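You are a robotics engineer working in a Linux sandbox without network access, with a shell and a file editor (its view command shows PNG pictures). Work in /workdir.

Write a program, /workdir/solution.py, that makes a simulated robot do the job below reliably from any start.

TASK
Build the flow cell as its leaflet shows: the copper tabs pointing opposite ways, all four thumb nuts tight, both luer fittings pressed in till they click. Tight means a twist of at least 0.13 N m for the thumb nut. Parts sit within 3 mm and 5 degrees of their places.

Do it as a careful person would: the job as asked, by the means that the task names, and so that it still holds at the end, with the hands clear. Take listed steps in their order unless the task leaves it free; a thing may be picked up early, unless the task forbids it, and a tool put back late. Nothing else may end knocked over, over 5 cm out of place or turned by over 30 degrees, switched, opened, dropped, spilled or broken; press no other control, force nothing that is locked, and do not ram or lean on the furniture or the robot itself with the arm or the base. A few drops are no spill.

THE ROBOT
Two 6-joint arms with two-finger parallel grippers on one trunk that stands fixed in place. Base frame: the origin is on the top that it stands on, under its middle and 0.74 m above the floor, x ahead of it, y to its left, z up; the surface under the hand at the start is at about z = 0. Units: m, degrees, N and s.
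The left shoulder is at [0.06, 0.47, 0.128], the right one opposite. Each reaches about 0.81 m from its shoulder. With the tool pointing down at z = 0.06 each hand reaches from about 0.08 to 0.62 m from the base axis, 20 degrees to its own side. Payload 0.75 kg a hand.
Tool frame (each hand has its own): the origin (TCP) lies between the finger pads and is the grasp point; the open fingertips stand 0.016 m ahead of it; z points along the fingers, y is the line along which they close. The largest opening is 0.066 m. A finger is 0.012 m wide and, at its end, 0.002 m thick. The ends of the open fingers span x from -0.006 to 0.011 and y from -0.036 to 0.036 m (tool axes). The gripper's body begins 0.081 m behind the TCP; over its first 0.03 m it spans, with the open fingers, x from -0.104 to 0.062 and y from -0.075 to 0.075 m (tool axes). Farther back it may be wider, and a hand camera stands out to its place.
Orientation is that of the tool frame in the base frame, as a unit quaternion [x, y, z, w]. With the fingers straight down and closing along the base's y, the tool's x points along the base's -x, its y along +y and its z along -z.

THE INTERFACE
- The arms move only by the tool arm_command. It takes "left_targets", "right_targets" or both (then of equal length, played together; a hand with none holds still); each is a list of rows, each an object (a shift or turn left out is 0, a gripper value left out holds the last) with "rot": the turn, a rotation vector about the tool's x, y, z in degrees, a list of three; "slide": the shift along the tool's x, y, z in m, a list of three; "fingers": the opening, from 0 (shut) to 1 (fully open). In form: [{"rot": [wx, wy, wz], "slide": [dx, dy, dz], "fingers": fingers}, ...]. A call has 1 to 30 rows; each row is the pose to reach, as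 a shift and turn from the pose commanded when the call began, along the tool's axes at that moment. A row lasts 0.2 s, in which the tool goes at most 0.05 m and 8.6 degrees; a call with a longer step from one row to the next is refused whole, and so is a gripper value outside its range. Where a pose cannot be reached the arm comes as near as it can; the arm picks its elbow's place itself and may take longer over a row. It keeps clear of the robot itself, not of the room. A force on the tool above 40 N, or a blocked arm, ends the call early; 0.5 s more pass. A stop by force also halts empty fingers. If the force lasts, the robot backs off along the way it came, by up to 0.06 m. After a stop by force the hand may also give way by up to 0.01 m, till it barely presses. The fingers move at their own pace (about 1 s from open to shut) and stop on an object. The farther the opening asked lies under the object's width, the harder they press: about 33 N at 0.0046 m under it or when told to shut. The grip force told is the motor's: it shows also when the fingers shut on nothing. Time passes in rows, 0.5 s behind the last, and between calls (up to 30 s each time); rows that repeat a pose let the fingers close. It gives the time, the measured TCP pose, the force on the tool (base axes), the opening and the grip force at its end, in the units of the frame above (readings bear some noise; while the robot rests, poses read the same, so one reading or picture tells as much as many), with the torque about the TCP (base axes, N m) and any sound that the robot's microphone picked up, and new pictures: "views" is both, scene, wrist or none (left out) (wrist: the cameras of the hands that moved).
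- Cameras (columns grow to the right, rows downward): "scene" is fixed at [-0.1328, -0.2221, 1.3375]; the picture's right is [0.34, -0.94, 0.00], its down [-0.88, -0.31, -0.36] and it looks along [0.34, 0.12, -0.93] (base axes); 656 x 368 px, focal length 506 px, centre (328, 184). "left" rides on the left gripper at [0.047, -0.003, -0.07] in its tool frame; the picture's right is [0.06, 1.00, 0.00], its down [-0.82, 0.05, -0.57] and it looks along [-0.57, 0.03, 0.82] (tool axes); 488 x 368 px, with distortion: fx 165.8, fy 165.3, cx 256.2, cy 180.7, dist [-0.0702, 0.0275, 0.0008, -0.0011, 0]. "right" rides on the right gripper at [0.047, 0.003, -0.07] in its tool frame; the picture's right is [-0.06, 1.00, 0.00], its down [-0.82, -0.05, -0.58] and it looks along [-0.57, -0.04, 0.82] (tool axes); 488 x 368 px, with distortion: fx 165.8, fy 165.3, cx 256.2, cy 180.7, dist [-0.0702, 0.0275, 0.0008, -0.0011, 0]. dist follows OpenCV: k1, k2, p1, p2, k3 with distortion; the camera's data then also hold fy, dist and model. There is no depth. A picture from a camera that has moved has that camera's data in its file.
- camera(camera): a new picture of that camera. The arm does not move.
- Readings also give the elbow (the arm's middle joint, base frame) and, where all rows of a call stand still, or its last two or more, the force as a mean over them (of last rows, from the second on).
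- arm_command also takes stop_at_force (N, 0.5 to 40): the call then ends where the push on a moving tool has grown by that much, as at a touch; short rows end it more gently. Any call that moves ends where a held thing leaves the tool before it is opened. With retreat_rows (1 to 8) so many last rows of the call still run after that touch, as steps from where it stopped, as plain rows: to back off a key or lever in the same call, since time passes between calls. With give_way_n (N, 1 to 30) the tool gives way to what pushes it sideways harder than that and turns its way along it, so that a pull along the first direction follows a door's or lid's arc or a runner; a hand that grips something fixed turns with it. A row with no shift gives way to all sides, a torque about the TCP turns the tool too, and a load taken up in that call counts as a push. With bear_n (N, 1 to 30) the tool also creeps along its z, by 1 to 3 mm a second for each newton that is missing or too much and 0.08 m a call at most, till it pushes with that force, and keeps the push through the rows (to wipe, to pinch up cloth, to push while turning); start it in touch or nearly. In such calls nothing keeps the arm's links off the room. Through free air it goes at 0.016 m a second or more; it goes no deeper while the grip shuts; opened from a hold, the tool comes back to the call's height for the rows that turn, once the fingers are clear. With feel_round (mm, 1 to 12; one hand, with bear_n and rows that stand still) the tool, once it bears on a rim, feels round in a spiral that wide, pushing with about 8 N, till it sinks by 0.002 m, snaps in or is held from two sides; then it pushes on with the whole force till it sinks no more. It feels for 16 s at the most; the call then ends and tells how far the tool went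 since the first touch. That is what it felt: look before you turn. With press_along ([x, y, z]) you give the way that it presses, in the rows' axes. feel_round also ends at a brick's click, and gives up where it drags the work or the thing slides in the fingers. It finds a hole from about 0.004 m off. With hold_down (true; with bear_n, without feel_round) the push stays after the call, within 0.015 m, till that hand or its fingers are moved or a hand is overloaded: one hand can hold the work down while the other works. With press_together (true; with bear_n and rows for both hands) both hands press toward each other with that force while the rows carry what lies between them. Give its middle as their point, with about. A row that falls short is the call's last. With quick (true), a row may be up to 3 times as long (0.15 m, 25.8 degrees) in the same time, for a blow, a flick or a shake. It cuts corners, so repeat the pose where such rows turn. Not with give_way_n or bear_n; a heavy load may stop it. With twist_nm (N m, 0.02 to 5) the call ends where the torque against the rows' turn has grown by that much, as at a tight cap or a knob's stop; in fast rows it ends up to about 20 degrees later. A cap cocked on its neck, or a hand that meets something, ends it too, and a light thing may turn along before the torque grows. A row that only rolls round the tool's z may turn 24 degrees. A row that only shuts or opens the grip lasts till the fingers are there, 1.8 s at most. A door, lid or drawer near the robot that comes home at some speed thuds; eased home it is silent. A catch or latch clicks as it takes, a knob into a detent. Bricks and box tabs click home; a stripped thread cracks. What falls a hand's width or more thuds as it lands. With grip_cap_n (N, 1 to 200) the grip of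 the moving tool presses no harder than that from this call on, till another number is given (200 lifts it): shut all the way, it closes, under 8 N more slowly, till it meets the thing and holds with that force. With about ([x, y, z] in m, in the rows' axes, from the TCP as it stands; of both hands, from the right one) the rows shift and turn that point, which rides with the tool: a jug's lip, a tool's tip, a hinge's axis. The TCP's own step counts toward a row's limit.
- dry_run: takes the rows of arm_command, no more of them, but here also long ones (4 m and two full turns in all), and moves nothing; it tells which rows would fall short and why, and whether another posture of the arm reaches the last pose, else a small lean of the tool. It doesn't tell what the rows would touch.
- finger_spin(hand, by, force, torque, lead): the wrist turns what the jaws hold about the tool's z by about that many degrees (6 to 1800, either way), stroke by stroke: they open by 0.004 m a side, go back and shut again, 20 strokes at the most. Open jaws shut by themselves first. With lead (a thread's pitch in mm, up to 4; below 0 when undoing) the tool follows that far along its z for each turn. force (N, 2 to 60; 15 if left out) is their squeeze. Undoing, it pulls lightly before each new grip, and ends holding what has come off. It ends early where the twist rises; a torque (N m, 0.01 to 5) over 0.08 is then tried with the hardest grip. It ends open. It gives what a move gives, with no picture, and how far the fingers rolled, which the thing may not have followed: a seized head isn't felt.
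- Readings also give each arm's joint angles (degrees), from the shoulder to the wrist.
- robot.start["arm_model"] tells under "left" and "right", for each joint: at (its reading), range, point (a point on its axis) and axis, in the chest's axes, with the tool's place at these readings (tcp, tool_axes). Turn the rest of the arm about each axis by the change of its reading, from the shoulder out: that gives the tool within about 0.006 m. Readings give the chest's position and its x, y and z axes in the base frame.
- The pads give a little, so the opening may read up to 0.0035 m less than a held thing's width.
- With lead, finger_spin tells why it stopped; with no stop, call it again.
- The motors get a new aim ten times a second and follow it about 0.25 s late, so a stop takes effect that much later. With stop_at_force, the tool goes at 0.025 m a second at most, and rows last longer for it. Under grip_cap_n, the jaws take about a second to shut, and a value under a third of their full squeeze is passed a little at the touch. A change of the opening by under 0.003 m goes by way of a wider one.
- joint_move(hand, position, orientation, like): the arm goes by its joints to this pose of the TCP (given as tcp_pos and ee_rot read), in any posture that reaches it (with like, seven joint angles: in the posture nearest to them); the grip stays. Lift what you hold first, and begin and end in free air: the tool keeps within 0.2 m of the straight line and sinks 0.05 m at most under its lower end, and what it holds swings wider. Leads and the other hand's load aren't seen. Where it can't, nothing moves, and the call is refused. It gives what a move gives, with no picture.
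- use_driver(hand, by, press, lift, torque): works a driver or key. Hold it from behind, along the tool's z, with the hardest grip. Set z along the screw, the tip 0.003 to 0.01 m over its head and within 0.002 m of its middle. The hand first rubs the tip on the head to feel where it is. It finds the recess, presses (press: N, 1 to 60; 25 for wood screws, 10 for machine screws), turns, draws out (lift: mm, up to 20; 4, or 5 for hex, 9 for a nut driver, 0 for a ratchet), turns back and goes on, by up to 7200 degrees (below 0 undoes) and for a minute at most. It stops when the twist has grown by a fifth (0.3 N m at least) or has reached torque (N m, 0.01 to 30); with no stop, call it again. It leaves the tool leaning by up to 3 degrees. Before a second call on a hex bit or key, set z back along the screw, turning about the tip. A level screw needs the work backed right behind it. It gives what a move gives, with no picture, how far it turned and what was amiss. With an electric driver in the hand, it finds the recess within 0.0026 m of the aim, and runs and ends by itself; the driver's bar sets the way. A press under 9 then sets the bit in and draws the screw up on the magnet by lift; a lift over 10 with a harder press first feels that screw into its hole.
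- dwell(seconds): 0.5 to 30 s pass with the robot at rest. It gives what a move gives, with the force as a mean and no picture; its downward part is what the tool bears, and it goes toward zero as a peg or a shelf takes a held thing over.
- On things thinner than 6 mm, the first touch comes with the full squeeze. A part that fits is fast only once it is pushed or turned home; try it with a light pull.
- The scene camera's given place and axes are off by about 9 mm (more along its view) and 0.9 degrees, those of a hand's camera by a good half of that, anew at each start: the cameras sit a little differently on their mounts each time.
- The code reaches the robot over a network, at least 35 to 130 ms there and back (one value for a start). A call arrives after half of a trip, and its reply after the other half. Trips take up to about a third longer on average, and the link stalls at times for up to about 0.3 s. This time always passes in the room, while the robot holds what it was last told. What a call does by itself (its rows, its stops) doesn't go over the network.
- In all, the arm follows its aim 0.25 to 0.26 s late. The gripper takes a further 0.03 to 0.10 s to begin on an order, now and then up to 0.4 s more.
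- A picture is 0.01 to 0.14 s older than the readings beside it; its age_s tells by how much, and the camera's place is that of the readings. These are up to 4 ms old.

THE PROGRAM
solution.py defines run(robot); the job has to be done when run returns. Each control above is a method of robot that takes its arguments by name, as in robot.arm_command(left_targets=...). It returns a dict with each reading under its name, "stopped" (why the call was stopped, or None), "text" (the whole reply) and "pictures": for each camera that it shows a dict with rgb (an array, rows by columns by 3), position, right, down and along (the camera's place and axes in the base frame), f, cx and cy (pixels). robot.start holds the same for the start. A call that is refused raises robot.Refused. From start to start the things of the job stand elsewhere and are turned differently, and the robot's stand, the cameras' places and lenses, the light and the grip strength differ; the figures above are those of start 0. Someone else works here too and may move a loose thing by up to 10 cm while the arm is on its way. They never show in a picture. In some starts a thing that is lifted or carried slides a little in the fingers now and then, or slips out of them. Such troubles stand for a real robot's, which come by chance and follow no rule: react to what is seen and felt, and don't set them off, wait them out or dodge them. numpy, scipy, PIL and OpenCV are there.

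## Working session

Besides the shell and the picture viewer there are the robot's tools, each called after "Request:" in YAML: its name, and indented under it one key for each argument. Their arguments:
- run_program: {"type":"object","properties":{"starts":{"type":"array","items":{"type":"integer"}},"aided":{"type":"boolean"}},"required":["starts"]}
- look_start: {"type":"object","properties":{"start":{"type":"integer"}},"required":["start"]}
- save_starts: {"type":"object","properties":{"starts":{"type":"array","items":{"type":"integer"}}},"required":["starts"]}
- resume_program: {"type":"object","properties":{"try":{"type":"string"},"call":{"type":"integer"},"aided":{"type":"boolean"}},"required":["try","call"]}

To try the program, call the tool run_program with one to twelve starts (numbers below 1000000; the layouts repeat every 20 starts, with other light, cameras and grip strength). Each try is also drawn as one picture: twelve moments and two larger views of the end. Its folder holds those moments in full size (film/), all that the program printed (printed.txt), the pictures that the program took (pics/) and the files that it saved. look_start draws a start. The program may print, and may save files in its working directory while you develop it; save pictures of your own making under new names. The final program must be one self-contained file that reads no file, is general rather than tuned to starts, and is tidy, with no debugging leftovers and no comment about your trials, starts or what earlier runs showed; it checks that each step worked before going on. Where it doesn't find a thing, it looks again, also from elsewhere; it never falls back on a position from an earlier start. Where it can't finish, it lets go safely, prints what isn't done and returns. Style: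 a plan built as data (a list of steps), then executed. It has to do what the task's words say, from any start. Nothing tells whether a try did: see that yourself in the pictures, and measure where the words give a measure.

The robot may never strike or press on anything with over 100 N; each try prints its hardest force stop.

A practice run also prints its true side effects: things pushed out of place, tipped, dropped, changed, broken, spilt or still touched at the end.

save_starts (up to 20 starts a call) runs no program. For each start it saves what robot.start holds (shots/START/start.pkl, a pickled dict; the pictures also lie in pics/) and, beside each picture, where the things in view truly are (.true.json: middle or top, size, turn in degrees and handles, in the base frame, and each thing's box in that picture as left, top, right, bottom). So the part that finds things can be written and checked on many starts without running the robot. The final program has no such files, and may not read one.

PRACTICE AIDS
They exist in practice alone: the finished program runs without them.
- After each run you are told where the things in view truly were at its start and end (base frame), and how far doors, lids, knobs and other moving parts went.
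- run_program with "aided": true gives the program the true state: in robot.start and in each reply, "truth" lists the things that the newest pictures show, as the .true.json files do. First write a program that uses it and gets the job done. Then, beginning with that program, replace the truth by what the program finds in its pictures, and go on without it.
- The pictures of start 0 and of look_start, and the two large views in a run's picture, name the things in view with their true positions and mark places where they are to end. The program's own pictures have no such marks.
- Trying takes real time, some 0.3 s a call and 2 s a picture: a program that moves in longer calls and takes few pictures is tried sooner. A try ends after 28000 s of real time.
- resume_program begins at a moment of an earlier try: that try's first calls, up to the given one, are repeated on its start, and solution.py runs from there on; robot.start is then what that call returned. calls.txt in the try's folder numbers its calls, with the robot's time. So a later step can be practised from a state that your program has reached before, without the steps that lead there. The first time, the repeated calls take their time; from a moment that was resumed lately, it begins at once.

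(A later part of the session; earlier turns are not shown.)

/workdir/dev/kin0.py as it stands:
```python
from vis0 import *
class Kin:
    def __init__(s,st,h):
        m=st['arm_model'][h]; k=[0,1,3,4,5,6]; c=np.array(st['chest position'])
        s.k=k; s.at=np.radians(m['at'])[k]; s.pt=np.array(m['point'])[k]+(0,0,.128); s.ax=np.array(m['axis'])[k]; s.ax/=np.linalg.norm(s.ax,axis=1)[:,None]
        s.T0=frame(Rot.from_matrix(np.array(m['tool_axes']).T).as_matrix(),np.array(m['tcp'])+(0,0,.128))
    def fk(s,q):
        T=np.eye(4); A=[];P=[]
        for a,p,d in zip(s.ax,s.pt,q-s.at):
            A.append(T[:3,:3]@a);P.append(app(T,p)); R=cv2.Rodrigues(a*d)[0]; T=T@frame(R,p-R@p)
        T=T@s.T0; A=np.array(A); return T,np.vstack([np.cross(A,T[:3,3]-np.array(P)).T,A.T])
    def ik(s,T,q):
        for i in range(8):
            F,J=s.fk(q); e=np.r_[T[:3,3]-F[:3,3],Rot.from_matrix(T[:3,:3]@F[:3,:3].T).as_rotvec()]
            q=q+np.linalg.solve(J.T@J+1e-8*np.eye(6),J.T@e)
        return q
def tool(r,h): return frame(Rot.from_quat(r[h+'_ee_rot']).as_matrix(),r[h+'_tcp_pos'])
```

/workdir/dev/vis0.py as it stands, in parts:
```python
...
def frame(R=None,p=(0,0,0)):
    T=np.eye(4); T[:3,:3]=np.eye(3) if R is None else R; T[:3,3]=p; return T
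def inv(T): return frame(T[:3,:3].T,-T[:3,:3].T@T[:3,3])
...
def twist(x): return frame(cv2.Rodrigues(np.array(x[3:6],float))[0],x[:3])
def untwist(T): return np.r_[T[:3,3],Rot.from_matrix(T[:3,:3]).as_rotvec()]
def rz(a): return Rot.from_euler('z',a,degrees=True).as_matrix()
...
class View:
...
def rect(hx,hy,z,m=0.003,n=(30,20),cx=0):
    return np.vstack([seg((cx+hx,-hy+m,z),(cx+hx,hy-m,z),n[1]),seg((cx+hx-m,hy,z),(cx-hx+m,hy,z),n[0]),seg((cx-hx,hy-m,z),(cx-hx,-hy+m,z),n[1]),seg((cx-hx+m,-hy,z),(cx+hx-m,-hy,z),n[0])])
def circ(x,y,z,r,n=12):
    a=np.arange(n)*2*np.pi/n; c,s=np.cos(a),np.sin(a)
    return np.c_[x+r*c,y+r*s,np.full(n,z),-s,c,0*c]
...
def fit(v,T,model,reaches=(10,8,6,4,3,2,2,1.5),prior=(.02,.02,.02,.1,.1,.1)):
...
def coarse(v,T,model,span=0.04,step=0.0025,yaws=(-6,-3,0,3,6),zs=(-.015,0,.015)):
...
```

```bash
cd /workdir; cat > dev/xarm.py <<'E'
DOWN=np.diag([-1.,1,-1])
def pose(p,yaw,tilt=0): return frame(rz(yaw)@DOWN@Rot.from_euler('y',tilt,degrees=True).as_matrix(),p)
class Bot:
    def __init__(s,robot):
        s.r=robot; s.last=dict(robot.start); s.log=[('start',None,robot.start,None)]
        s.aim={h:tool(s.last,h) for h in('left','right')}; s.K={h:Kin(robot.start,h) for h in s.aim}
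    def T(s,h): return tool(s.last,h)
    def q(s,h): return np.radians(s.last[h+'_joint angles'])[s.K[h].k]
    def play(s,h,path,f=None,tag='',**kw):
        for a in range(0,len(path),30):
            part=path[a:a+30]; A=inv(s.aim[h]); rows=[]
            for T in part:
                x=untwist(A@T); rows.append({'slide':x[:3].tolist(),'rot':np.degrees(x[3:]).tolist()})
                if f is not None: rows[-1]['fingers']=f
            k=kw if a+30>=len(path) else {x:y for x,y in kw.items() if x!='views'}
            r=s.r.arm_command(**{h+'_targets':rows},**k); s.last.update(r); s.aim[h]=part[-1]
            s.log.append((tag,h,r,part[-1]))
            if r['stopped']: s.aim[h]=s.T(h); break
        return r
    def line(s,A,B,step=.04):
        x=untwist(inv(A)@B); n=int(max(1,np.ceil(np.linalg.norm(x[:3])/step),np.ceil(np.degrees(np.linalg.norm(x[3:]))/8)))
        return [A@twist(x*(i+1)/n) for i in range(n)]
    def dither(s,h,T,amps,hold=2,d=(.3,.45,.6,.25,.25,.3)):
        q=s.K[h].ik(T,s.q(h)); o=[]
        for i,a in enumerate(amps): o+=[s.K[h].fk(q+(-1)**i*a*np.radians(d))[0]]*hold
        return o+[T]
    def go(s,h,T,f=None,hold=1,amps=None,**kw):
        p=s.line(s.aim[h],T)+[T]*hold
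        if amps is not None: p+=s.dither(h,T,amps)
        return s.play(h,p,f,**kw)
    def save(s): pickle.dump(s.log,open('log.pkl','wb'))
def things(r,name): return [t for t in r['truth'] if t['name']==name]
E
(cat dev/vis0.py; tail -n +2 dev/kin0.py; cat dev/xarm.py) > dev/xbase.py
cat dev/xbase.py > solution.py; cat >> solution.py <<'E'
def run(robot):
    b=Bot(robot); tr=robot.start['truth']; tr=tr['things'] if isinstance(tr,dict) else tr
    rng=np.random.default_rng(0)
    b.go('left',pose([0.3,0.36,0.25],-20)); b.go('right',pose([0.3,-0.36,0.25],20),views='both',tag='park')
    for h,sg in(('left',1),('right',-1)):
        for f in (0.6,0.3,0,1): b.go(h,b.aim[h],f=f,hold=4,views='wrist',tag='finger')
        S=np.array([.06,.47*sg]); base=[t for t in tr if t['name']=='cell base'][0]
        mats=[t for t in tr if t['name'] not in('cell base','thumb nut')]
        mine=[mats[i] for i in ((0,2,3,6,7,9) if h=='left' else (1,4,5,8,10))]
        for t in mine:
            c=np.array(t['centre']); d=c[:2]-S
            if np.linalg.norm(d)>.56: continue
            az=np.degrees(np.arctan2(d[1],d[0])); yaw=az+(t['yaw']-az+90)%180-90
            b.go(h,pose([*c[:2],.13],yaw),views='wrist',tag='hi '+t['name'])
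            b.go(h,pose([*c[:2],.06],yaw),views='wrist',tag='lo '+t['name'])
            if t['name']=='flow frame':
                for amps in (None,[1.6,1.4,1.2,1.0,.8,.6],[2,1.8,1.6,1.4,1.2,1,.8,.6,.4]):
                    for k in range(5):
                        T=pose(np.r_[c[:2],.06]+rng.uniform(-.003,.003,3),yaw+rng.uniform(-1,1),rng.uniform(-1,1))
                        b.go(h,T,amps=amps,views='wrist',tag='fine%d'%(0 if amps is None else len(amps)))
            b.go(h,pose([*c[:2],.13],yaw))
        b.go(h,pose([0.3,0.36*sg,0.25],-20*sg))
    b.save()
E
```

```text
(no output)
```

Request:
run_program:
  starts: [1,2,5,8]
  aided: true

```text
start 1: the program ran to its end; ended at 171 s after 75 calls; force stops 0; side effects: none; picture: runs/005_start1/film.png
truly, at the start (base frame, m): cell base middle [0.239, -0.125, 0.041], turned -89.0 degrees; copper collector middle [0.234, 0.219, 0.016], turned 70.0 degrees; graphite electrode middle [0.26, -0.275, 0.018], turned -90.0 degrees; gasket middle [0.273, 0.062, 0.016], turned -110.0 degrees; flow frame middle [0.188, 0.092, 0.019], turned -110.0 degrees; membrane plate middle [0.26, -0.4, 0.016], turned -90.0 degrees; flow frame middle [0.35, -0.275, 0.019], turned -90.0 degrees; gasket middle [0.4, 0.149, 0.016], turned -110.0 degrees; graphite electrode middle [0.357, 0.031, 0.018], turned -110.0 degrees; copper collector middle [0.35, -0.41, 0.016], turned -90.0 degrees; end plate middle [0.315, 0.179, 0.02], turned -110.0 degrees; carbon felt block middle [0.44, -0.275, 0.019], turned -90.0 degrees; thumb nut middle [0.395, -0.177, 0.008], turned 164.0 degrees; thumb nut middle [0.465, -0.164, 0.008], turned 155.0 degrees; thumb nut middle [0.319, -0.175, 0.008], turned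 44.0 degrees; thumb nut middle [0.365, -0.112, 0.008], turned 125.0 degrees
truly, at the end (base frame, m): cell base middle [0.239, -0.125, 0.041], turned -89.0 degrees; copper collector middle [0.234, 0.219, 0.016], turned 70.0 degrees; graphite electrode middle [0.26, -0.275, 0.018], turned -90.0 degrees; gasket middle [0.273, 0.062, 0.016], turned -110.0 degrees; flow frame middle [0.188, 0.092, 0.019], turned -110.0 degrees; membrane plate middle [0.26, -0.4, 0.016], turned -90.0 degrees; flow frame middle [0.35, -0.275, 0.019], turned -90.0 degrees; gasket middle [0.4, 0.149, 0.016], turned -110.0 degrees; graphite electrode middle [0.357, 0.031, 0.018], turned -110.0 degrees; copper collector middle [0.35, -0.41, 0.016], turned -90.0 degrees; end plate middle [0.315, 0.179, 0.02], turned -110.0 degrees; carbon felt block middle [0.44, -0.275, 0.019], turned -90.0 degrees; thumb nut middle [0.395, -0.177, 0.008], turned 164.0 degrees; thumb nut middle [0.465, -0.164, 0.008], turned 155.0 degrees; thumb nut middle [0.319, -0.175, 0.008], turned 44.0 degrees; thumb nut middle [0.365, -0.112, 0.008], turned 125.0 degrees

start 2: the program ran to its end; ended at 163 s after 75 calls; force stops 0; side effects: none; picture: runs/005_start2/film.png
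truly, at the start (base frame, m): cell base middle [0.297, -0.04, 0.041], turned -94.0 degrees; copper collector middle [0.288, 0.243, 0.016], turned 88.0 degrees; graphite electrode middle [0.165, -0.179, 0.018], turned -93.0 degrees; gasket middle [0.373, 0.104, 0.016], turned -92.0 degrees; flow frame middle [0.283, 0.108, 0.019], turned -92.0 degrees; membrane plate middle [0.158, -0.304, 0.016], turned -93.0 degrees; flow frame middle [0.254, -0.184, 0.019], turned -93.0 degrees; gasket middle [0.468, 0.225, 0.016], turned -92.0 degrees; graphite electrode middle [0.462, 0.1, 0.018], turned -92.0 degrees; copper collector middle [0.247, -0.319, 0.016], turned -93.0 degrees; end plate middle [0.378, 0.229, 0.02], turned -92.0 degrees; carbon felt block middle [0.344, -0.189, 0.019], turned -93.0 degrees; thumb nut middle [0.175, -0.01, 0.008], turned 165.0 degrees; thumb nut middle [0.424, -0.052, 0.008], turned -76.0 degrees; thumb nut middle [0.144, 0.11, 0.008], turned -83.0 degrees; thumb nut middle [0.43, 0.002, 0.008], turned 177.0 degrees
truly, at the end (base frame, m): cell base middle [0.297, -0.04, 0.041], turned -94.0 degrees; copper collector middle [0.288, 0.243, 0.016], turned 88.0 degrees; graphite electrode middle [0.165, -0.179, 0.018], turned -93.0 degrees; gasket middle [0.373, 0.104, 0.016], turned -92.0 degrees; flow frame middle [0.283, 0.108, 0.019], turned -92.0 degrees; membrane plate middle [0.158, -0.304, 0.016], turned -93.0 degrees; flow frame middle [0.254, -0.184, 0.019], turned -93.0 degrees; gasket middle [0.468, 0.225, 0.016], turned -92.0 degrees; graphite electrode middle [0.462, 0.1, 0.018], turned -92.0 degrees; copper collector middle [0.247, -0.319, 0.016], turned -93.0 degrees; end plate middle [0.378, 0.229, 0.02], turned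 -92.0 degrees; carbon felt block middle [0.344, -0.189, 0.019], turned -93.0 degrees; thumb nut middle [0.175, -0.01, 0.008], turned 165.0 degrees; thumb nut middle [0.424, -0.052, 0.008], turned -76.0 degrees; thumb nut middle [0.144, 0.11, 0.008], turned -83.0 degrees; thumb nut middle [0.43, 0.002, 0.008], turned 177.0 degrees

start 5: the program ran to its end; ended at 165 s after 75 calls; force stops 0; side effects: none; picture: runs/005_start5/film.png
truly, at the start (base frame, m): cell base middle [0.279, -0.025, 0.041], turned -17.0 degrees; copper collector middle [0.12, 0.242, 0.016], turned 117.0 degrees; graphite electrode middle [0.159, -0.212, 0.018], turned -92.0 degrees; gasket middle [0.261, 0.162, 0.016], turned -63.0 degrees; flow frame middle [0.181, 0.122, 0.019], turned -63.0 degrees; membrane plate middle [0.154, -0.337, 0.016], turned -92.0 degrees; flow frame middle [0.249, -0.216, 0.019], turned -92.0 degrees; gasket middle [0.285, 0.314, 0.016], turned -63.0 degrees; graphite electrode middle [0.342, 0.203, 0.018], turned -63.0 degrees; copper collector middle [0.244, -0.35, 0.016], turned -92.0 degrees; end plate middle [0.205, 0.274, 0.02], turned -63.0 degrees; carbon felt block middle [0.339, -0.219, 0.019], turned -92.0 degrees; thumb nut middle [0.142, -0.108, 0.008], turned -154.0 degrees; thumb nut middle [0.461, -0.032, 0.008], turned -124.0 degrees; thumb nut middle [0.419, -0.178, 0.008], turned 156.0 degrees; thumb nut middle [0.482, 0.248, 0.008], turned -40.0 degrees
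truly, at the end (base frame, m): cell base middle [0.279, -0.025, 0.041], turned -17.0 degrees; copper collector middle [0.12, 0.242, 0.016], turned 117.0 degrees; graphite electrode middle [0.159, -0.212, 0.018], turned -92.0 degrees; gasket middle [0.261, 0.162, 0.016], turned -63.0 degrees; flow frame middle [0.181, 0.122, 0.019], turned -63.0 degrees; membrane plate middle [0.154, -0.337, 0.016], turned -92.0 degrees; flow frame middle [0.249, -0.216, 0.019], turned -92.0 degrees; gasket middle [0.285, 0.314, 0.016], turned -63.0 degrees; graphite electrode middle [0.342, 0.203, 0.018], turned -63.0 degrees; copper collector middle [0.244, -0.35, 0.016], turned -92.0 degrees; end plate middle [0.205, 0.274, 0.02], turned -63.0 degrees; carbon felt block middle [0.339, -0.219, 0.019], turned -92.0 degrees; thumb nut middle [0.142, -0.108, 0.008], turned -154.0 degrees; thumb nut middle [0.461, -0.032, 0.008], turned -124.0 degrees; thumb nut middle [0.419, -0.178, 0.008], turned 156.0 degrees; thumb nut middle [0.482, 0.248, 0.008], turned -40.0 degrees

start 8: the program ran to its end; ended at 167 s after 75 calls; force stops 0; side effects: none; picture: runs/005_start8/film.png
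truly, at the start (base frame, m): cell base middle [0.264, -0.028, 0.041], turned -80.0 degrees; copper collector middle [0.276, 0.272, 0.016], turned 95.0 degrees; graphite electrode middle [0.28, -0.172, 0.018], turned -92.0 degrees; gasket middle [0.378, 0.146, 0.016], turned -85.0 degrees; flow frame middle [0.288, 0.138, 0.019], turned -85.0 degrees; membrane plate middle [0.276, -0.297, 0.016], turned -92.0 degrees; flow frame middle [0.37, -0.175, 0.019], turned -92.0 degrees; gasket middle [0.456, 0.279, 0.016], turned -85.0 degrees; graphite electrode middle [0.468, 0.154, 0.018], turned -85.0 degrees; copper collector middle [0.366, -0.31, 0.016], turned -92.0 degrees; end plate middle [0.367, 0.271, 0.02], turned -85.0 degrees; carbon felt block middle [0.46, -0.178, 0.019], turned -92.0 degrees; thumb nut middle [0.459, -0.016, 0.008], turned -62.0 degrees; thumb nut middle [0.124, 0.134, 0.008], turned 129.0 degrees; thumb nut middle [0.36, -0.062, 0.008], turned 17.0 degrees; thumb nut middle [0.43, -0.076, 0.008], turned 130.0 degrees
truly, at the end (base frame, m): cell base middle [0.264, -0.028, 0.041], turned -80.0 degrees; copper collector middle [0.276, 0.272, 0.016], turned 95.0 degrees; graphite electrode middle [0.28, -0.172, 0.018], turned -92.0 degrees; gasket middle [0.378, 0.146, 0.016], turned -85.0 degrees; flow frame middle [0.288, 0.138, 0.019], turned -85.0 degrees; membrane plate middle [0.276, -0.297, 0.016], turned -92.0 degrees; flow frame middle [0.37, -0.175, 0.019], turned -92.0 degrees; gasket middle [0.456, 0.279, 0.016], turned -85.0 degrees; graphite electrode middle [0.468, 0.154, 0.018], turned -85.0 degrees; copper collector middle [0.366, -0.31, 0.016], turned -92.0 degrees; end plate middle [0.367, 0.271, 0.02], turned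 -85.0 degrees; carbon felt block middle [0.46, -0.178, 0.019], turned -92.0 degrees; thumb nut middle [0.459, -0.016, 0.008], turned -62.0 degrees; thumb nut middle [0.124, 0.134, 0.008], turned 129.0 degrees; thumb nut middle [0.36, -0.062, 0.008], turned 17.0 degrees; thumb nut middle [0.43, -0.076, 0.008], turned 130.0 degrees
```

```bash
ls /workdir/runs
```

```text
002_start1
003_start0
004_start0
005_start1
005_start2
005_start5
005_start8
```

```bash
cd /workdir/dev; cat > m4.py <<'E'
from kin0 import *
TH={'flow frame':.008,'gasket':.002,'graphite electrode':.005,'copper collector':.002,'membrane plate':.002,'end plate':.01,'carbon felt block':.007}
def plate(name):
    if 'felt' in name: return rect(.0215,.0135,0,.002,(16,12))
    E=[rect(.045,.029,0)]+[circ(a*.036,b*.021,0,.003) for a in(1,-1) for b in(1,-1)]
    if name in('flow frame','gasket'): E.append(rect(.022,.014,0,.002,(12,8)))
    elif name!='membrane plate': E+=[circ(a*.013,0,0,.0019,8) for a in(1,-1)]
    return np.vstack(E)
if __name__=='__main__':
  out=[]
  for s in (1,2,5,8):
    L=pickle.load(open(f'../runs/005_start{s}/log.pkl','rb')); st=L[0][2]; tr=st['truth']; tr=tr['things'] if isinstance(tr,dict) else tr
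    for tag,h,r,aim in L:
        if tag[:2] not in('hi','lo','fi') or tag=='finger': continue
        v=View(r['pictures'][h]); t=min([t for t in tr if t['name'] in TH],key=lambda t:np.linalg.norm(np.array(t['centre'][:2])-aim[:2,3]))
        W=frame(rz(t['yaw']),(*t['centre'][:2],.015+TH[t['name']]))@frame(p=(-.01*(t['name'][:3]=='cop'),0,0)); E=plate(t['name']); model=lambda c:E
        c=[fit(v,T,model) for T in coarse(v,inv(v.T)@W,model,span=.03,step=.003,zs=(-.01,0,.01),yaws=(-4,0,4))[:3]]; T,sc,_,_=max(c,key=lambda a:a[1])
        out.append(dict(s=s,h=h,tag=tag,aim=aim,read=tool(r,h),told=v.T,true=W@inv(T),sc=sc,q=r[h+'_joint angles'],name=t['name'],F=r[h+'_wrist_force']))
  pickle.dump(out,open('../tmp/m4.pkl','wb'))
E
time python3 m4.py; cat > m5.py <<'E'
from kin0 import *
O=pickle.load(open('../tmp/m4.pkl','rb'))
def dw(A,B): return np.r_[(A[:3,3]-B[:3,3])*1000,Rot.from_matrix(A[:3,:3]@B[:3,:3].T).as_rotvec(degrees=True)]
for s in (1,2,5,8):
  for h in('left','right'):
    o=[x for x in O if x['s']==s and x['h']==h]
    for tag in('fine0','fine6','fine9'):
        f=[x for x in o if x['tag']==tag]
        a=np.array([dw(x['read'],x['aim']) for x in f]); b=np.array([dw(x['true'],x['told']) for x in f])
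        print(s,h[0],tag,'read-aim',a.mean(0)[:3].round(1),'sd',a.std(0).round(2),'true-told sd',b.std(0).round(2))
for s in (1,5):
    for x in O:
        if x['s']==s and x['tag'][:2] in('hi','lo'): print(s,x['h'][0],x['tag'][:10].ljust(10),round(x['sc'],2),dw(x['true'],x['told']).round(1),x['q'])
E
python3 m5.py
```

```text
1 l fine0 read-aim [ 1.5  1.4 -2.5] sd [1.51 1.83 1.05 0.22 0.16 0.35] true-told sd [0.32 0.19 0.09 0.06 0.1  0.02]
1 l fine6 read-aim [1.6 0.6 0.2] sd [0.59 1.25 1.26 0.15 0.09 0.06] true-told sd [0.43 0.14 0.05 0.09 0.14 0.02]
1 l fine9 read-aim [ 0.8  0.1 -0.2] sd [0.76 0.71 0.54 0.16 0.06 0.1 ] true-told sd [0.35 0.26 0.18 0.09 0.18 0.03]
1 r fine0 read-aim [-0.4  0.2  0.8] sd [1.62 1.86 2.   0.24 0.35 0.26] true-told sd [0.27 0.1  0.08 0.03 0.09 0.03]
1 r fine6 read-aim [-0.7  0.3 -0.1] sd [0.86 0.77 0.39 0.13 0.19 0.13] true-told sd [0.27 0.18 0.17 0.05 0.07 0.03]
1 r fine9 read-aim [-0.5 -1.3 -1.8] sd [1.05 0.91 0.37 0.1  0.11 0.11] true-told sd [0.12 0.09 0.14 0.02 0.07 0.06]
2 l fine0 read-aim [ 1.4  3.1 -0.9] sd [1.02 1.37 2.26 0.19 0.18 0.35] true-told sd [0.3  0.16 0.1  0.07 0.11 0.01]
2 l fine6 read-aim [ 0.  -0.7 -1. ] sd [1.14 0.86 0.96 0.27 0.17 0.07] true-told sd [0.13 0.06 0.12 0.02 0.06 0.02]
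2 l fine9 read-aim [ 0.2  0.5 -1.3] sd [0.61 1.02 1.44 0.18 0.2  0.12] true-told sd [0.2  0.05 0.08 0.03 0.03 0.03]
2 r fine0 read-aim [-0.1 -0.2 -0.7] sd [0.84 1.72 2.53 0.34 0.17 0.36] true-told sd [0.07 0.14 0.17 0.1  0.06 0.04]
2 r fine6 read-aim [ 1.   0.2 -0. ] sd [0.83 0.95 0.94 0.19 0.12 0.12] true-told sd [0.21 0.26 0.13 0.07 0.08 0.03]
2 r fine9 read-aim [ 0.4 -0.4 -0.9] sd [0.51 0.84 0.94 0.14 0.06 0.1 ] true-told sd [0.18 0.35 0.17 0.08 0.08 0.04]
5 l fine0 read-aim [ 1.7  1.7 -3.8] sd [1.32 1.8  1.53 0.38 0.15 0.28] true-told sd [0.24 0.05 0.08 0.06 0.09 0.01]
5 l fine6 read-aim [ 2.7  1.1 -1.3] sd [0.93 0.62 1.21 0.14 0.09 0.1 ] true-told sd [0.25 0.08 0.11 0.06 0.12 0.02]
5 l fine9 read-aim [ 1.6  1.5 -2.3] sd [0.83 0.52 0.98 0.2  0.07 0.18] true-told sd [0.33 0.2  0.11 0.1  0.13 0.01]
5 r fine0 read-aim [ 2.1 -1.7 -7.2] sd [0.75 1.5  1.35 0.21 0.14 0.32] true-told sd [0.22 0.25 0.13 0.05 0.12 0.01]
5 r fine6 read-aim [ 2.8 -0.7 -7.7] sd [1.17 0.98 0.88 0.19 0.03 0.1 ] true-told sd [0.22 0.27 0.19 0.07 0.13 0.02]
5 r fine9 read-aim [ 2.8 -2.1 -8. ] sd [0.47 0.13 1.32 0.11 0.1  0.14] true-told sd [0.43 0.16 0.06 0.05 0.3  0.01]
8 l fine0 read-aim [-0.1  0.8 -1.7] sd [1.02 1.46 2.21 0.24 0.14 0.33] true-told sd [0.15 0.14 0.06 0.06 0.05 0.01]
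8 l fine6 read-aim [-0.1  0.1 -0.3] sd [0.68 1.41 1.4  0.22 0.13 0.08] true-told sd [0.14 0.1  0.08 0.04 0.08 0.02]
8 l fine9 read-aim [ 0.3  0.8 -0.9] sd [0.44 0.61 1.1  0.18 0.08 0.02] true-told sd [0.2  0.11 0.16 0.06 0.1  0.02]
8 r fine0 read-aim [-0.2 -1.6  0.6] sd [1.53 2.12 2.79 0.34 0.37 0.28] true-told sd [0.56 0.23 0.13 0.08 0.32 0.01]
8 r fine6 read-aim [-0.9 -0.3 -2.6] sd [0.82 0.75 0.66 0.1  0.19 0.1 ] true-told sd [0.16 0.13 0.18 0.08 0.09 0.06]
8 r fine9 read-aim [-0.9  0.5 -1.5] sd [0.92 0.7  0.9  0.11 0.13 0.12] true-told sd [0.32 0.15 0.11 0.03 0.16 0.02]
1 l hi copper  0.97 [-0.4 11.1  8.9 -0.9  1.9  3. ] [55.0, -7.6, 0.0, 116.8, 0.1, 69.8, -54.2]
1 l lo copper  0.95 [ 0.8 11.3  9.3 -0.6  2.   3.6] [55.0, -1.5, 0.0, 124.3, 0.1, 55.8, -54.3]
1 l hi gasket  1.0 [ 0.9 14.6  8.3 -1.1  1.7  2.7] [62.2, 21.0, 0.0, 79.4, -0.1, 79.3, -47.5]
1 l lo gasket  1.0 [ 3.  13.6  9.2 -0.9  2.1  3.1] [62.2, 24.9, 0.0, 86.1, -0.1, 68.1, -47.5]
1 l hi flow fr 0.98 [ 1.8 13.8  7.7 -0.8  1.9  2.8] [71.4, 10.4, 0.0, 96.3, -0.4, 73.4, -38.3]
1 l lo flow fr 0.89 [ 2.8 11.7  9.5  0.   2.   3.3] [71.4, 14.5, 0.0, 103.6, -0.4, 60.8, -38.2]
1 l hi gasket  1.0 [ 1.5 12.1  8.5 -1.6  2.   2.5] [43.4, 22.4, 0.0, 77.9, 0.0, 79.4, -66.5]
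1 l lo gasket  1.0 [ 1.7 11.8  9.4 -1.4  2.   3.1] [43.4, 26.0, 0.0, 84.7, 0.0, 68.3, -66.5]
1 l hi graphit 0.68 [ 1.4 13.7 10.8 -1.1  1.9  2.5] [55.9, 36.7, 0.0, 53.2, -0.1, 89.9, -54.4]
1 l lo graphit 0.7 [ 3.7 13.  10.1 -1.   2.5  2.6] [55.9, 38.6, 0.0, 61.9, -0.1, 78.6, -54.3]
1 l hi end pla 0.97 [ 0.2 12.5  8.2 -1.7  1.9  2.9] [49.3, 8.3, 0.0, 98.8, -0.2, 72.9, -60.8]
1 l lo end pla 0.93 [ 1.  11.7  9.3 -1.1  1.9  3.3] [49.2, 12.2, 0.0, 106.3, -0.1, 60.4, -61.0]
1 r hi graphit 0.91 [ 4.2 -0.1 -2.  -2.  -0.2 -0.1] [43.9, -11.8, 0.0, 122.1, -0.2, 69.4, -45.7]
1 r lo graphit 0.74 [ 4.9 -2.9 -4.  -1.3  0.2  0.4] [44.1, -5.0, 0.0, 129.5, -0.1, 55.0, -45.8]
1 r hi membran 1.0 [ 3.6 -2.8 -3.4 -1.2  0.5  0.2] [20.0, -24.4, 0.0, 133.5, 0.3, 70.7, -70.2]
1 r lo membran 1.0 [ 4.9 -2.2 -2.9 -1.3  1.   0.5] [20.2, -18.5, 0.0, 142.4, 0.4, 55.3, -70.2]
1 r hi flow fr 1.0 [ 3.7 -2.6 -4.8 -1.1  0.3  0.2] [33.1, 0.6, 0.0, 108.6, 0.3, 70.9, -57.1]
1 r lo flow fr 1.0 [ 4.7 -2.2 -3.5 -1.3  0.5  0.4] [33.5, 6.5, 0.0, 114.6, 0.3, 58.3, -56.7]
1 r hi copper  0.97 [ 2.2 -1.4 -3.4 -1.3  0.4  0.2] [11.9, -8.0, 0.0, 118.5, 0.3, 69.8, -78.1]
1 r lo copper  0.97 [ 4.1 -1.5 -3.2 -1.3  0.9  0.4] [11.9, -2.8, 0.0, 127.0, 0.4, 55.0, -78.2]
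1 r hi carbon  0.67 [ 1.1 -6.3 -1.7 -0.1 -0.4 -0.3] [26.8, 14.5, 0.0, 89.9, 0.2, 75.8, -63.2]
1 r lo carbon  0.85 [ 1.6 -1.2  1.  -2.2 -0.4 -0.9] [26.9, 18.9, 0.0, 96.3, 0.2, 64.2, -63.0]
5 l hi copper  0.96 [ 5.4 -1.4 -2.5  0.3 -0.8  5.8] [75.4, -20.6, 0.0, 129.9, -0.8, 70.1, 12.8]
5 l lo copper  0.96 [ 3.9 -1.5 -1.8  0.4 -0.8  5.4] [75.3, -12.7, 0.0, 137.9, -0.9, 54.1, 12.9]
5 l hi gasket  0.98 [ 7.2 -2.4 -1.9  1.2  0.4  6. ] [57.1, 4.7, 0.0, 103.3, -0.6, 72.0, -5.3]
5 l lo gasket  1.0 [ 1.3 -1.2 -2.5  0.5 -1.2  5.6] [57.2, 9.6, 0.0, 110.3, -0.6, 59.4, -5.4]
5 l hi flow fr 1.0 [ 2.3  0.5 -4.3 -0.2 -1.4  5.9] [71.0, 4.3, 0.0, 104.1, -0.6, 72.0, 8.0]
5 l lo flow fr 1.0 [ 2.6 -0.6 -3.1  0.1 -1.   5.6] [71.1, 10.3, 0.0, 110.2, -0.7, 59.0, 8.0]
5 l hi gasket  1.0 [ 2.9  0.2 -1.6  0.8 -0.4  5.8] [34.6, -12.5, 0.0, 122.7, -0.1, 69.5, -28.4]
5 l lo gasket  1.0 [ 2.8 -0.9 -0.9  1.  -0.1  5.5] [34.6, -6.8, 0.0, 130.4, -0.1, 55.3, -28.4]
5 l hi graphit 0.69 [ 4.7  0.5 -1.1  0.7 -0.1  5.8] [43.1, 7.7, 0.0, 99.2, -0.1, 73.0, -20.1]
5 l lo graphit 0.69 [ 2.4 -0.5 -1.4  0.7 -0.5  5.6] [43.2, 12.5, 0.0, 105.8, -0.1, 60.9, -19.9]
5 l hi end pla 1.0 [ 3.2  1.6 -2.1  0.3 -1.   5.8] [53.2, -17.8, 0.0, 127.6, -0.3, 69.9, -9.9]
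5 l lo end pla 0.94 [ 3.2 -0.6 -1.5  0.9 -0.7  5.5] [53.2, -12.0, 0.0, 136.3, -0.4, 54.7, -9.8]
5 r hi graphit 0.78 [ 11.5   4.1 -12.1  -1.3  -0.7   4.7] [69.1, -12.9, 0.0, 122.6, -0.3, 69.3, -18.3]
5 r lo graphit 0.69 [ 10.    1.3 -13.8  -0.2  -0.9   5. ] [69.1, -5.9, 0.0, 130.0, -0.3, 54.8, -18.9]
5 r hi membran 0.98 [ 11.6  -1.2 -14.2  -0.1  -0.5   4.8] [58.3, -32.2, 0.0, 139.1, -0.3, 73.4, -30.5]
5 r lo membran 1.0 [  9.9   0.9 -12.9  -0.6  -1.    4.9] [55.6, -28.7, 0.0, 149.5, -0.1, 58.2, -32.2]
5 r hi flow fr 0.94 [  7.2   0.1 -15.   -0.4  -1.9   4.8] [52.8, -5.4, 0.0, 117.2, 0.4, 67.6, -33.8]
5 r lo flow fr 0.97 [  8.9   0.5 -13.7  -0.6  -1.3   4.9] [52.5, 1.7, 0.0, 123.1, 0.6, 53.8, -34.1]
5 r hi copper  0.96 [  7.6   1.2 -13.5  -1.1  -1.5   4.7] [32.3, -23.0, 0.0, 133.8, 1.1, 68.7, -54.4]
5 r lo copper  0.95 [  8.9   1.5 -12.7  -1.2  -1.2   5.1] [32.4, -15.6, 0.0, 142.3, 1.3, 52.2, -54.5]
5 r hi carbon  0.67 [ 10.7  -1.5 -11.6  -0.4  -0.5   4.5] [40.3, 5.4, 0.0, 103.9, 1.1, 70.4, -46.3]
5 r lo carbon  0.89 [ 7.3  0.1 -9.3 -1.5 -1.7  3.6] [40.9, 10.8, 0.0, 110.3, 1.1, 57.9, -46.1]
real	0m53.193s
user	0m52.272s
sys	0m0.747s
```

```bash
cd /workdir; cat dev/xbase.py > solution.py; cat >> solution.py <<'E'
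def run(robot):
    b=Bot(robot); tr=robot.start['truth']; tr=tr['things'] if isinstance(tr,dict) else tr
    rng=np.random.default_rng(0)
    b.go('left',pose([0.3,0.36,0.25],-20)); h='right'; K=b.K[h]
    t=[t for t in tr if t['name']=='membrane plate'][0]; c=np.array(t['centre'])
    for dx,dy,z,yaw,tilt in [(0,0,.1,90,0),(0,0,.1,45,0),(0,0,.1,0,0),(0,0,.1,-45,0),(0,0,.08,-90,0),(0,0,.08,-90,20),(0,0,.08,0,0),(0,0,.08,0,-25),(.04,0,.08,0,0),(0,.04,.08,0,0),(0,0,.08,90,0),(0,0,.08,90,-30),(0,0,.08,130,0),(0,0,.08,170,0),(0,0,.08,90,0),(0,0,.08,45,0)]:
        b.go(h,pose([c[0]+dx,c[1]+dy,z],yaw,tilt),hold=2,views='wrist',tag='lo')
    b.go(h,pose([0.28,-0.08,0.15],45),tag='x')
    for j in (0,1,2,4):
        q0=K.ik(b.aim[h],b.q(h)); A=b.aim[h]
        for k in list(range(1,17))+list(range(15,-9,-1))+[0]:
            q=q0.copy(); q[j]+=np.radians(.08*k)
            b.play(h,[K.fk(q)[0]],tag='j%d %d'%(j,k))
    b.save()
E
cd dev; cat > m6.py <<'E'
from kin0 import *
from scipy.optimize import least_squares
O=pickle.load(open('../tmp/m4.pkl','rb'))
def dw(A,B): return np.r_[(A[:3,3]-B[:3,3])*1000,Rot.from_matrix(A[:3,:3]@B[:3,:3].T).as_rotvec(degrees=True)]
for s in (1,2,5,8):
  st=pickle.load(open(f'../shots/{s}/start.pkl','rb'))
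  for h in('left','right'):
    K=Kin(st,h); o=[x for x in O if x['s']==s and x['h']==h and x['sc']>.85 and x['tag'][:2]=='lo' and 'felt' not in x['name']]
    def res(x):
        r=[]
        for a in o:
            q=np.radians(a['q'])[K.k]; C=K.fk(q+np.radians(x[:6]))[0]@inv(K.fk(q)[0])@a['told']@twist(np.r_[x[6:9]/1000,np.radians(x[9:12])])
            r.append(dw(a['true'],C)/[1,1,.5,.3,.3,.4])
        return np.r_[np.concatenate(r),x/([2]*6+[4]*3+[.4]*3)]
    f=least_squares(res,np.zeros(12)); print(s,h,len(o),f.x.round(1),'rms',(np.sqrt((f.fun[:-12].reshape(-1,6)**2).mean(0))*[1,1,.5,.3,.3,.4]).round(2))
E
python3 m6.py
```

```text
1 left 5 [ -1.   -0.3  -0.1   2.2   1.1   1.2   1.3  -2.1 -11.3  -0.3   0.1   0. ] rms [0.27 0.8  0.37 0.19 0.06 0.05]
1 right 3 [ 0.1  0.4  0.  -1.1  0.6  0.2 -4.8 -1.   1.8  0.1  0.1  0.1] rms [0.25 0.22 0.14 0.11 0.12 0.03]
2 left 5 [-0.2 -0.   0.4 -0.5  1.5 -0.8  3.2 -0.9 -3.4 -0.  -0.1 -0. ] rms [0.24 0.44 0.11 0.12 0.13 0.03]
2 right 3 [ -0.4   0.1   0.3   2.9  -1.7   0.4   7.7  -5.2 -11.4  -0.3  -0.   -0.1] rms [0.32 0.6  0.27 0.11 0.19 0.02]
5 left 5 [ 0.3  0.5  0.1 -1.5 -0.2  6.2  4.5  2.1  0.7 -0.1  0.  -0.3] rms [0.69 0.44 0.26 0.19 0.21 0.06]
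5 right 3 [ 0.5  0.5  1.2 -1.5 -2.2 -3.6 -5.3 -1.2  6.9  0.2  0.1 -0.1] rms [0.27 0.57 0.11 0.09 0.19 0.05]
8 left 5 [  0.2  -0.   -0.3   0.6  -1.1  -1.  -10.    1.6  -2.8  -0.1  -0.1   0.1] rms [0.36 0.45 0.19 0.14 0.05 0.04]
8 right 3 [-0.   0.1  0.5 -0.4 -0.6  2.5  2.1 -1.3 -2.5  0.1 -0.1  0. ] rms [0.2  0.14 0.14 0.11 0.14 0.05]
```

Request:
run_program:
  starts: [6]
  aided: true

```text
start 6: the program ran to its end; ended at 173 s after 182 calls; force stops 0; side effects: none; picture: runs/006_start6/film.png
truly, at the start (base frame, m): cell base middle [0.361, -0.033, 0.041], turned -66.0 degrees; copper collector middle [0.26, 0.25, 0.016], turned 90.0 degrees; graphite electrode middle [0.262, -0.228, 0.018], turned -84.0 degrees; gasket middle [0.35, 0.115, 0.016], turned -90.0 degrees; flow frame middle [0.26, 0.115, 0.019], turned -90.0 degrees; membrane plate middle [0.275, -0.352, 0.016], turned -84.0 degrees; flow frame middle [0.352, -0.218, 0.019], turned -84.0 degrees; gasket middle [0.44, 0.24, 0.016], turned -90.0 degrees; graphite electrode middle [0.44, 0.115, 0.018], turned -90.0 degrees; copper collector middle [0.366, -0.353, 0.016], turned -84.0 degrees; end plate middle [0.35, 0.24, 0.02], turned -90.0 degrees; carbon felt block middle [0.441, -0.209, 0.019], turned -84.0 degrees; thumb nut middle [0.569, 0.257, 0.008], turned 173.0 degrees; thumb nut middle [0.144, -0.028, 0.008], turned -142.0 degrees; thumb nut middle [0.231, -0.02, 0.008], turned 47.0 degrees; thumb nut middle [0.132, 0.04, 0.008], turned 98.0 degrees
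truly, at the end (base frame, m): cell base middle [0.361, -0.033, 0.041], turned -66.0 degrees; copper collector middle [0.26, 0.25, 0.016], turned 90.0 degrees; graphite electrode middle [0.262, -0.228, 0.018], turned -84.0 degrees; gasket middle [0.35, 0.115, 0.016], turned -90.0 degrees; flow frame middle [0.26, 0.115, 0.019], turned -90.0 degrees; membrane plate middle [0.275, -0.352, 0.016], turned -84.0 degrees; flow frame middle [0.352, -0.218, 0.019], turned -84.0 degrees; gasket middle [0.44, 0.24, 0.016], turned -90.0 degrees; graphite electrode middle [0.44, 0.115, 0.018], turned -90.0 degrees; copper collector middle [0.366, -0.353, 0.016], turned -84.0 degrees; end plate middle [0.35, 0.24, 0.02], turned -90.0 degrees; carbon felt block middle [0.441, -0.209, 0.019], turned -84.0 degrees; thumb nut middle [0.569, 0.257, 0.008], turned 173.0 degrees; thumb nut middle [0.144, -0.028, 0.008], turned -142.0 degrees; thumb nut middle [0.231, -0.02, 0.008], turned 47.0 degrees; thumb nut middle [0.132, 0.04, 0.008], turned 98.0 degrees
```

```bash
cd /workdir/dev; cat > m7.py <<'E'
from m4 import *
from scipy.optimize import least_squares
L=pickle.load(open('../runs/006_start6/log.pkl','rb')); st=L[0][2]; K=Kin(st,'right')
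def dw(A,B): return np.r_[(A[:3,3]-B[:3,3])*1000,Rot.from_matrix(A[:3,:3]@B[:3,:3].T).as_rotvec(degrees=True)]
for j in (0,1,2,4):
    R=[(int(t.split()[1]),tool(r,h),np.radians(r['right_joint angles'])[K.k]) for t,h,r,a in L if t.startswith('j%d'%j)]
    J=K.fk(R[0][2])[1][:3,j]
    print(j,'mm/step',round(np.linalg.norm(J)*np.radians(.08)*1000,2),' '.join('%d:%.1f'%(k,(T[:3,3]-R[0][1][:3,3])@J/(J@J)/np.radians(.08)) for k,T,q in R))
W=frame(rz(-84),(.275,-.352,.017)); E=plate('membrane plate'); model=lambda c:E; o=[]
for t,h,r,a in L:
    if t!='lo': continue
    v=View(r['pictures'][h]); c=[fit(v,T,model) for T in coarse(v,inv(v.T)@W,model,span=.03,step=.003,zs=(-.01,0,.01),yaws=(-4,0,4))[:3]]; T,sc,_,_=max(c,key=lambda a:a[1])
    o.append(dict(true=W@inv(T),told=v.T,q=r['right_joint angles'],sc=sc))
def res(x):
    r=[]
    for a in o:
        q=np.radians(a['q'])[K.k]; C=frame(rz(x[14]),(x[12]/1000,x[13]/1000,0))@K.fk(q+np.radians(x[:6]))[0]@inv(K.fk(q)[0])@a['told']@twist(np.r_[x[6:9]/1000,np.radians(x[9:12])])
        r.append(dw(a['true'],C)/[1,1,.5,.3,.3,.2])
    return np.r_[np.concatenate(r),x/([2]*6+[4]*3+[.4]*3+[.3,.3,.01])]
f=least_squares(res,np.zeros(15),loss='soft_l1'); print(f.x.round(1))
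for a,r in zip(o,f.fun[:-15].reshape(-1,6)): print(round(a['sc'],2),(r*[1,1,.5,.3,.3,.2]).round(1),dw(a['true'],a['told']).round(1),a['q'])
E
python3 m7.py
```

```text
0 mm/step 0.62 1:0.0 2:0.1 3:0.0 4:1.3 5:1.5 6:2.0 7:2.6 8:4.1 9:6.9 10:7.3 11:7.3 12:9.3 13:9.6 14:9.7 15:11.1 16:11.9 15:12.3 14:12.3 13:12.4 12:12.5 11:12.3 10:12.3 9:12.3 8:12.8 7:10.6 6:10.2 5:8.4 4:8.3 3:8.3 2:6.0 1:4.8 0:2.7 -1:2.7 -2:2.6 -3:2.6 -4:0.5 -5:0.5 -6:-1.4 -7:-2.3 -8:-3.4 0:-2.9
1 mm/step 0.63 1:0.0 2:0.1 3:0.2 4:0.1 5:0.7 6:0.7 7:1.4 8:1.6 9:1.6 10:1.9 11:7.3 12:7.3 13:7.3 14:7.4 15:10.0 16:10.1 15:10.2 14:10.2 13:10.2 12:10.2 11:10.2 10:10.2 9:10.2 8:10.0 7:10.1 6:10.1 5:9.9 4:9.8 3:9.6 2:9.8 1:9.6 0:9.4 -1:9.1 -2:8.8 -3:8.4 -4:8.1 -5:2.8 -6:2.6 -7:2.5 -8:2.2 0:2.3
2 mm/step 0.54 1:0.0 2:-0.5 3:0.6 4:0.7 5:0.4 6:0.3 7:0.5 8:3.3 9:4.7 10:5.0 11:8.4 12:8.9 13:9.0 14:9.3 15:9.4 16:9.4 15:10.0 14:10.1 13:10.2 12:11.1 11:11.1 10:11.8 9:11.5 8:11.5 7:7.2 6:5.6 5:5.5 4:5.6 3:5.3 2:5.1 1:4.8 0:2.8 -1:2.5 -2:2.3 -3:2.0 -4:1.2 -5:0.9 -6:-0.0 -7:-0.3 -8:-0.7 0:-1.0
4 mm/step 0.28 1:0.0 2:0.0 3:0.2 4:0.2 5:3.6 6:3.6 7:3.6 8:6.4 9:6.4 10:6.8 11:10.5 12:10.8 13:10.8 14:14.8 15:15.3 16:15.6 15:15.6 14:16.1 13:16.1 12:16.1 11:13.4 10:13.3 9:13.3 8:12.9 7:12.9 6:12.6 5:2.6 4:7.1 3:6.9 2:7.9 1:3.6 0:3.4 -1:3.1 -2:0.6 -3:-2.2 -4:-2.2 -5:-2.2 -6:-4.1 -7:-4.4 -8:-4.7 0:-2.9
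[ 0.7 -0.1  0.4 -0.9 -0.8 -2.8  1.3  2.2 -3.4 -0.8  0.5  0.1 -0.   0.  -0. ]
1.0 [-0.   0.5  0.1 -0.2  0.  -0. ] [ 0.9  1.2  3.1  0.2 -0.4  4.1] [28.9, -15.7, 0.0, 131.8, 0.6, 63.3, -61.2]
1.0 [ 0.5  0.3  0.1 -0.1  0.2  0. ] [ 0.8 -0.1  2.6  0.4 -0.9  4.1] [28.8, -15.7, 0.0, 131.9, 0.7, 63.4, -17.3]
1.0 [-0.4  0.  -0.3  0.  -0.1  0. ] [-1.5 -0.8  1.8  0.1 -1.9  4. ] [28.8, -15.7, 0.0, 132.0, 0.7, 63.4, 27.7]
1.0 [ 0.9  0.2  0.3 -0.1  0.3  0. ] [-1.4 -0.   2.3 -0.8 -1.5  4. ] [28.7, -15.7, 0.0, 132.0, 0.7, 63.2, 72.4]
1.0 [-1.3  0.4 -0.4 -0.2 -0.5  0.1] [-4.2  1.6  2.1 -1.5 -1.8  4.1] [28.7, -13.9, 0.0, 134.1, 0.6, 58.9, 117.8]
1.0 [ 1.3  0.   0.3 -0.   0.2 -0.2] [-2.1 -0.3  1.7 -1.7 -1.9  3.4] [13.1, -16.6, 0.0, 139.9, 25.0, 54.5, 88.6]
1.0 [-0.1  0.2  0.1 -0.1 -0.  -0.1] [-1.3 -0.8  2.2 -0.  -1.7  4. ] [28.2, -13.5, 0.0, 134.6, 0.7, 59.0, 28.6]
1.0 [ 0.   0.2  0.2 -0.2 -0.   0. ] [-2.9 -0.2  2.5 -1.2 -1.6  4.3] [41.4, -25.7, 0.0, 148.4, -25.1, 40.3, 58.5]
1.0 [-0.8 -0.4 -0.   0.1 -0.3 -0. ] [-2.1 -0.9  2.2  0.1 -1.9  4.1] [24.9, -7.5, 0.0, 128.4, 0.7, 59.1, 24.5]
0.92 [ 0.1 -0.6  0.   0.2 -0.   0. ] [-1.4 -1.5  2.2  0.3 -1.8  4.1] [36.5, -9.3, 0.0, 129.8, 0.6, 59.2, 36.1]
1.0 [-0.3 -0.3 -0.3  0.1 -0.   0. ] [ 0.6  0.5  2.9  0.6 -0.4  4.2] [28.8, -13.6, 0.0, 134.4, 0.5, 58.7, -61.5]
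0.9 [ 0.  -0.   0.5 -0.  -0.2 -0. ] [-0.2 -2.   2.4 -0.2 -1.7  3.6] [4.8, -16.0, 0.0, 142.4, 37.7, 56.6, -107.8]
1.0 [ 0.1  0.3  0.  -0.2  0.1  0. ] [ 0.7  2.3  3.5 -0.3  0.2  4.1] [27.9, -14.1, 0.0, 135.1, 0.9, 58.7, -102.5]
1.0 [-0.2 -0.1 -0.1 -0.  -0.1 -0. ] [-0.6  2.7  3.4 -0.7  0.   4.1] [28.3, -14.0, 0.0, 135.0, 0.7, 58.6, -141.5]
1.0 [ 0.1 -0.3 -0.2  0.   0.   0.1] [ 1.1  0.4  2.9  0.5 -0.3  4.2] [28.6, -14.0, 0.0, 134.9, 0.5, 59.0, -62.0]
0.99 [-0.2 -0.3 -0.2  0.1 -0.  -0. ] [ 0.  -0.8  2.3  0.6 -1.2  4.1] [28.6, -13.9, 0.0, 134.9, 0.6, 58.8, -16.8]
```

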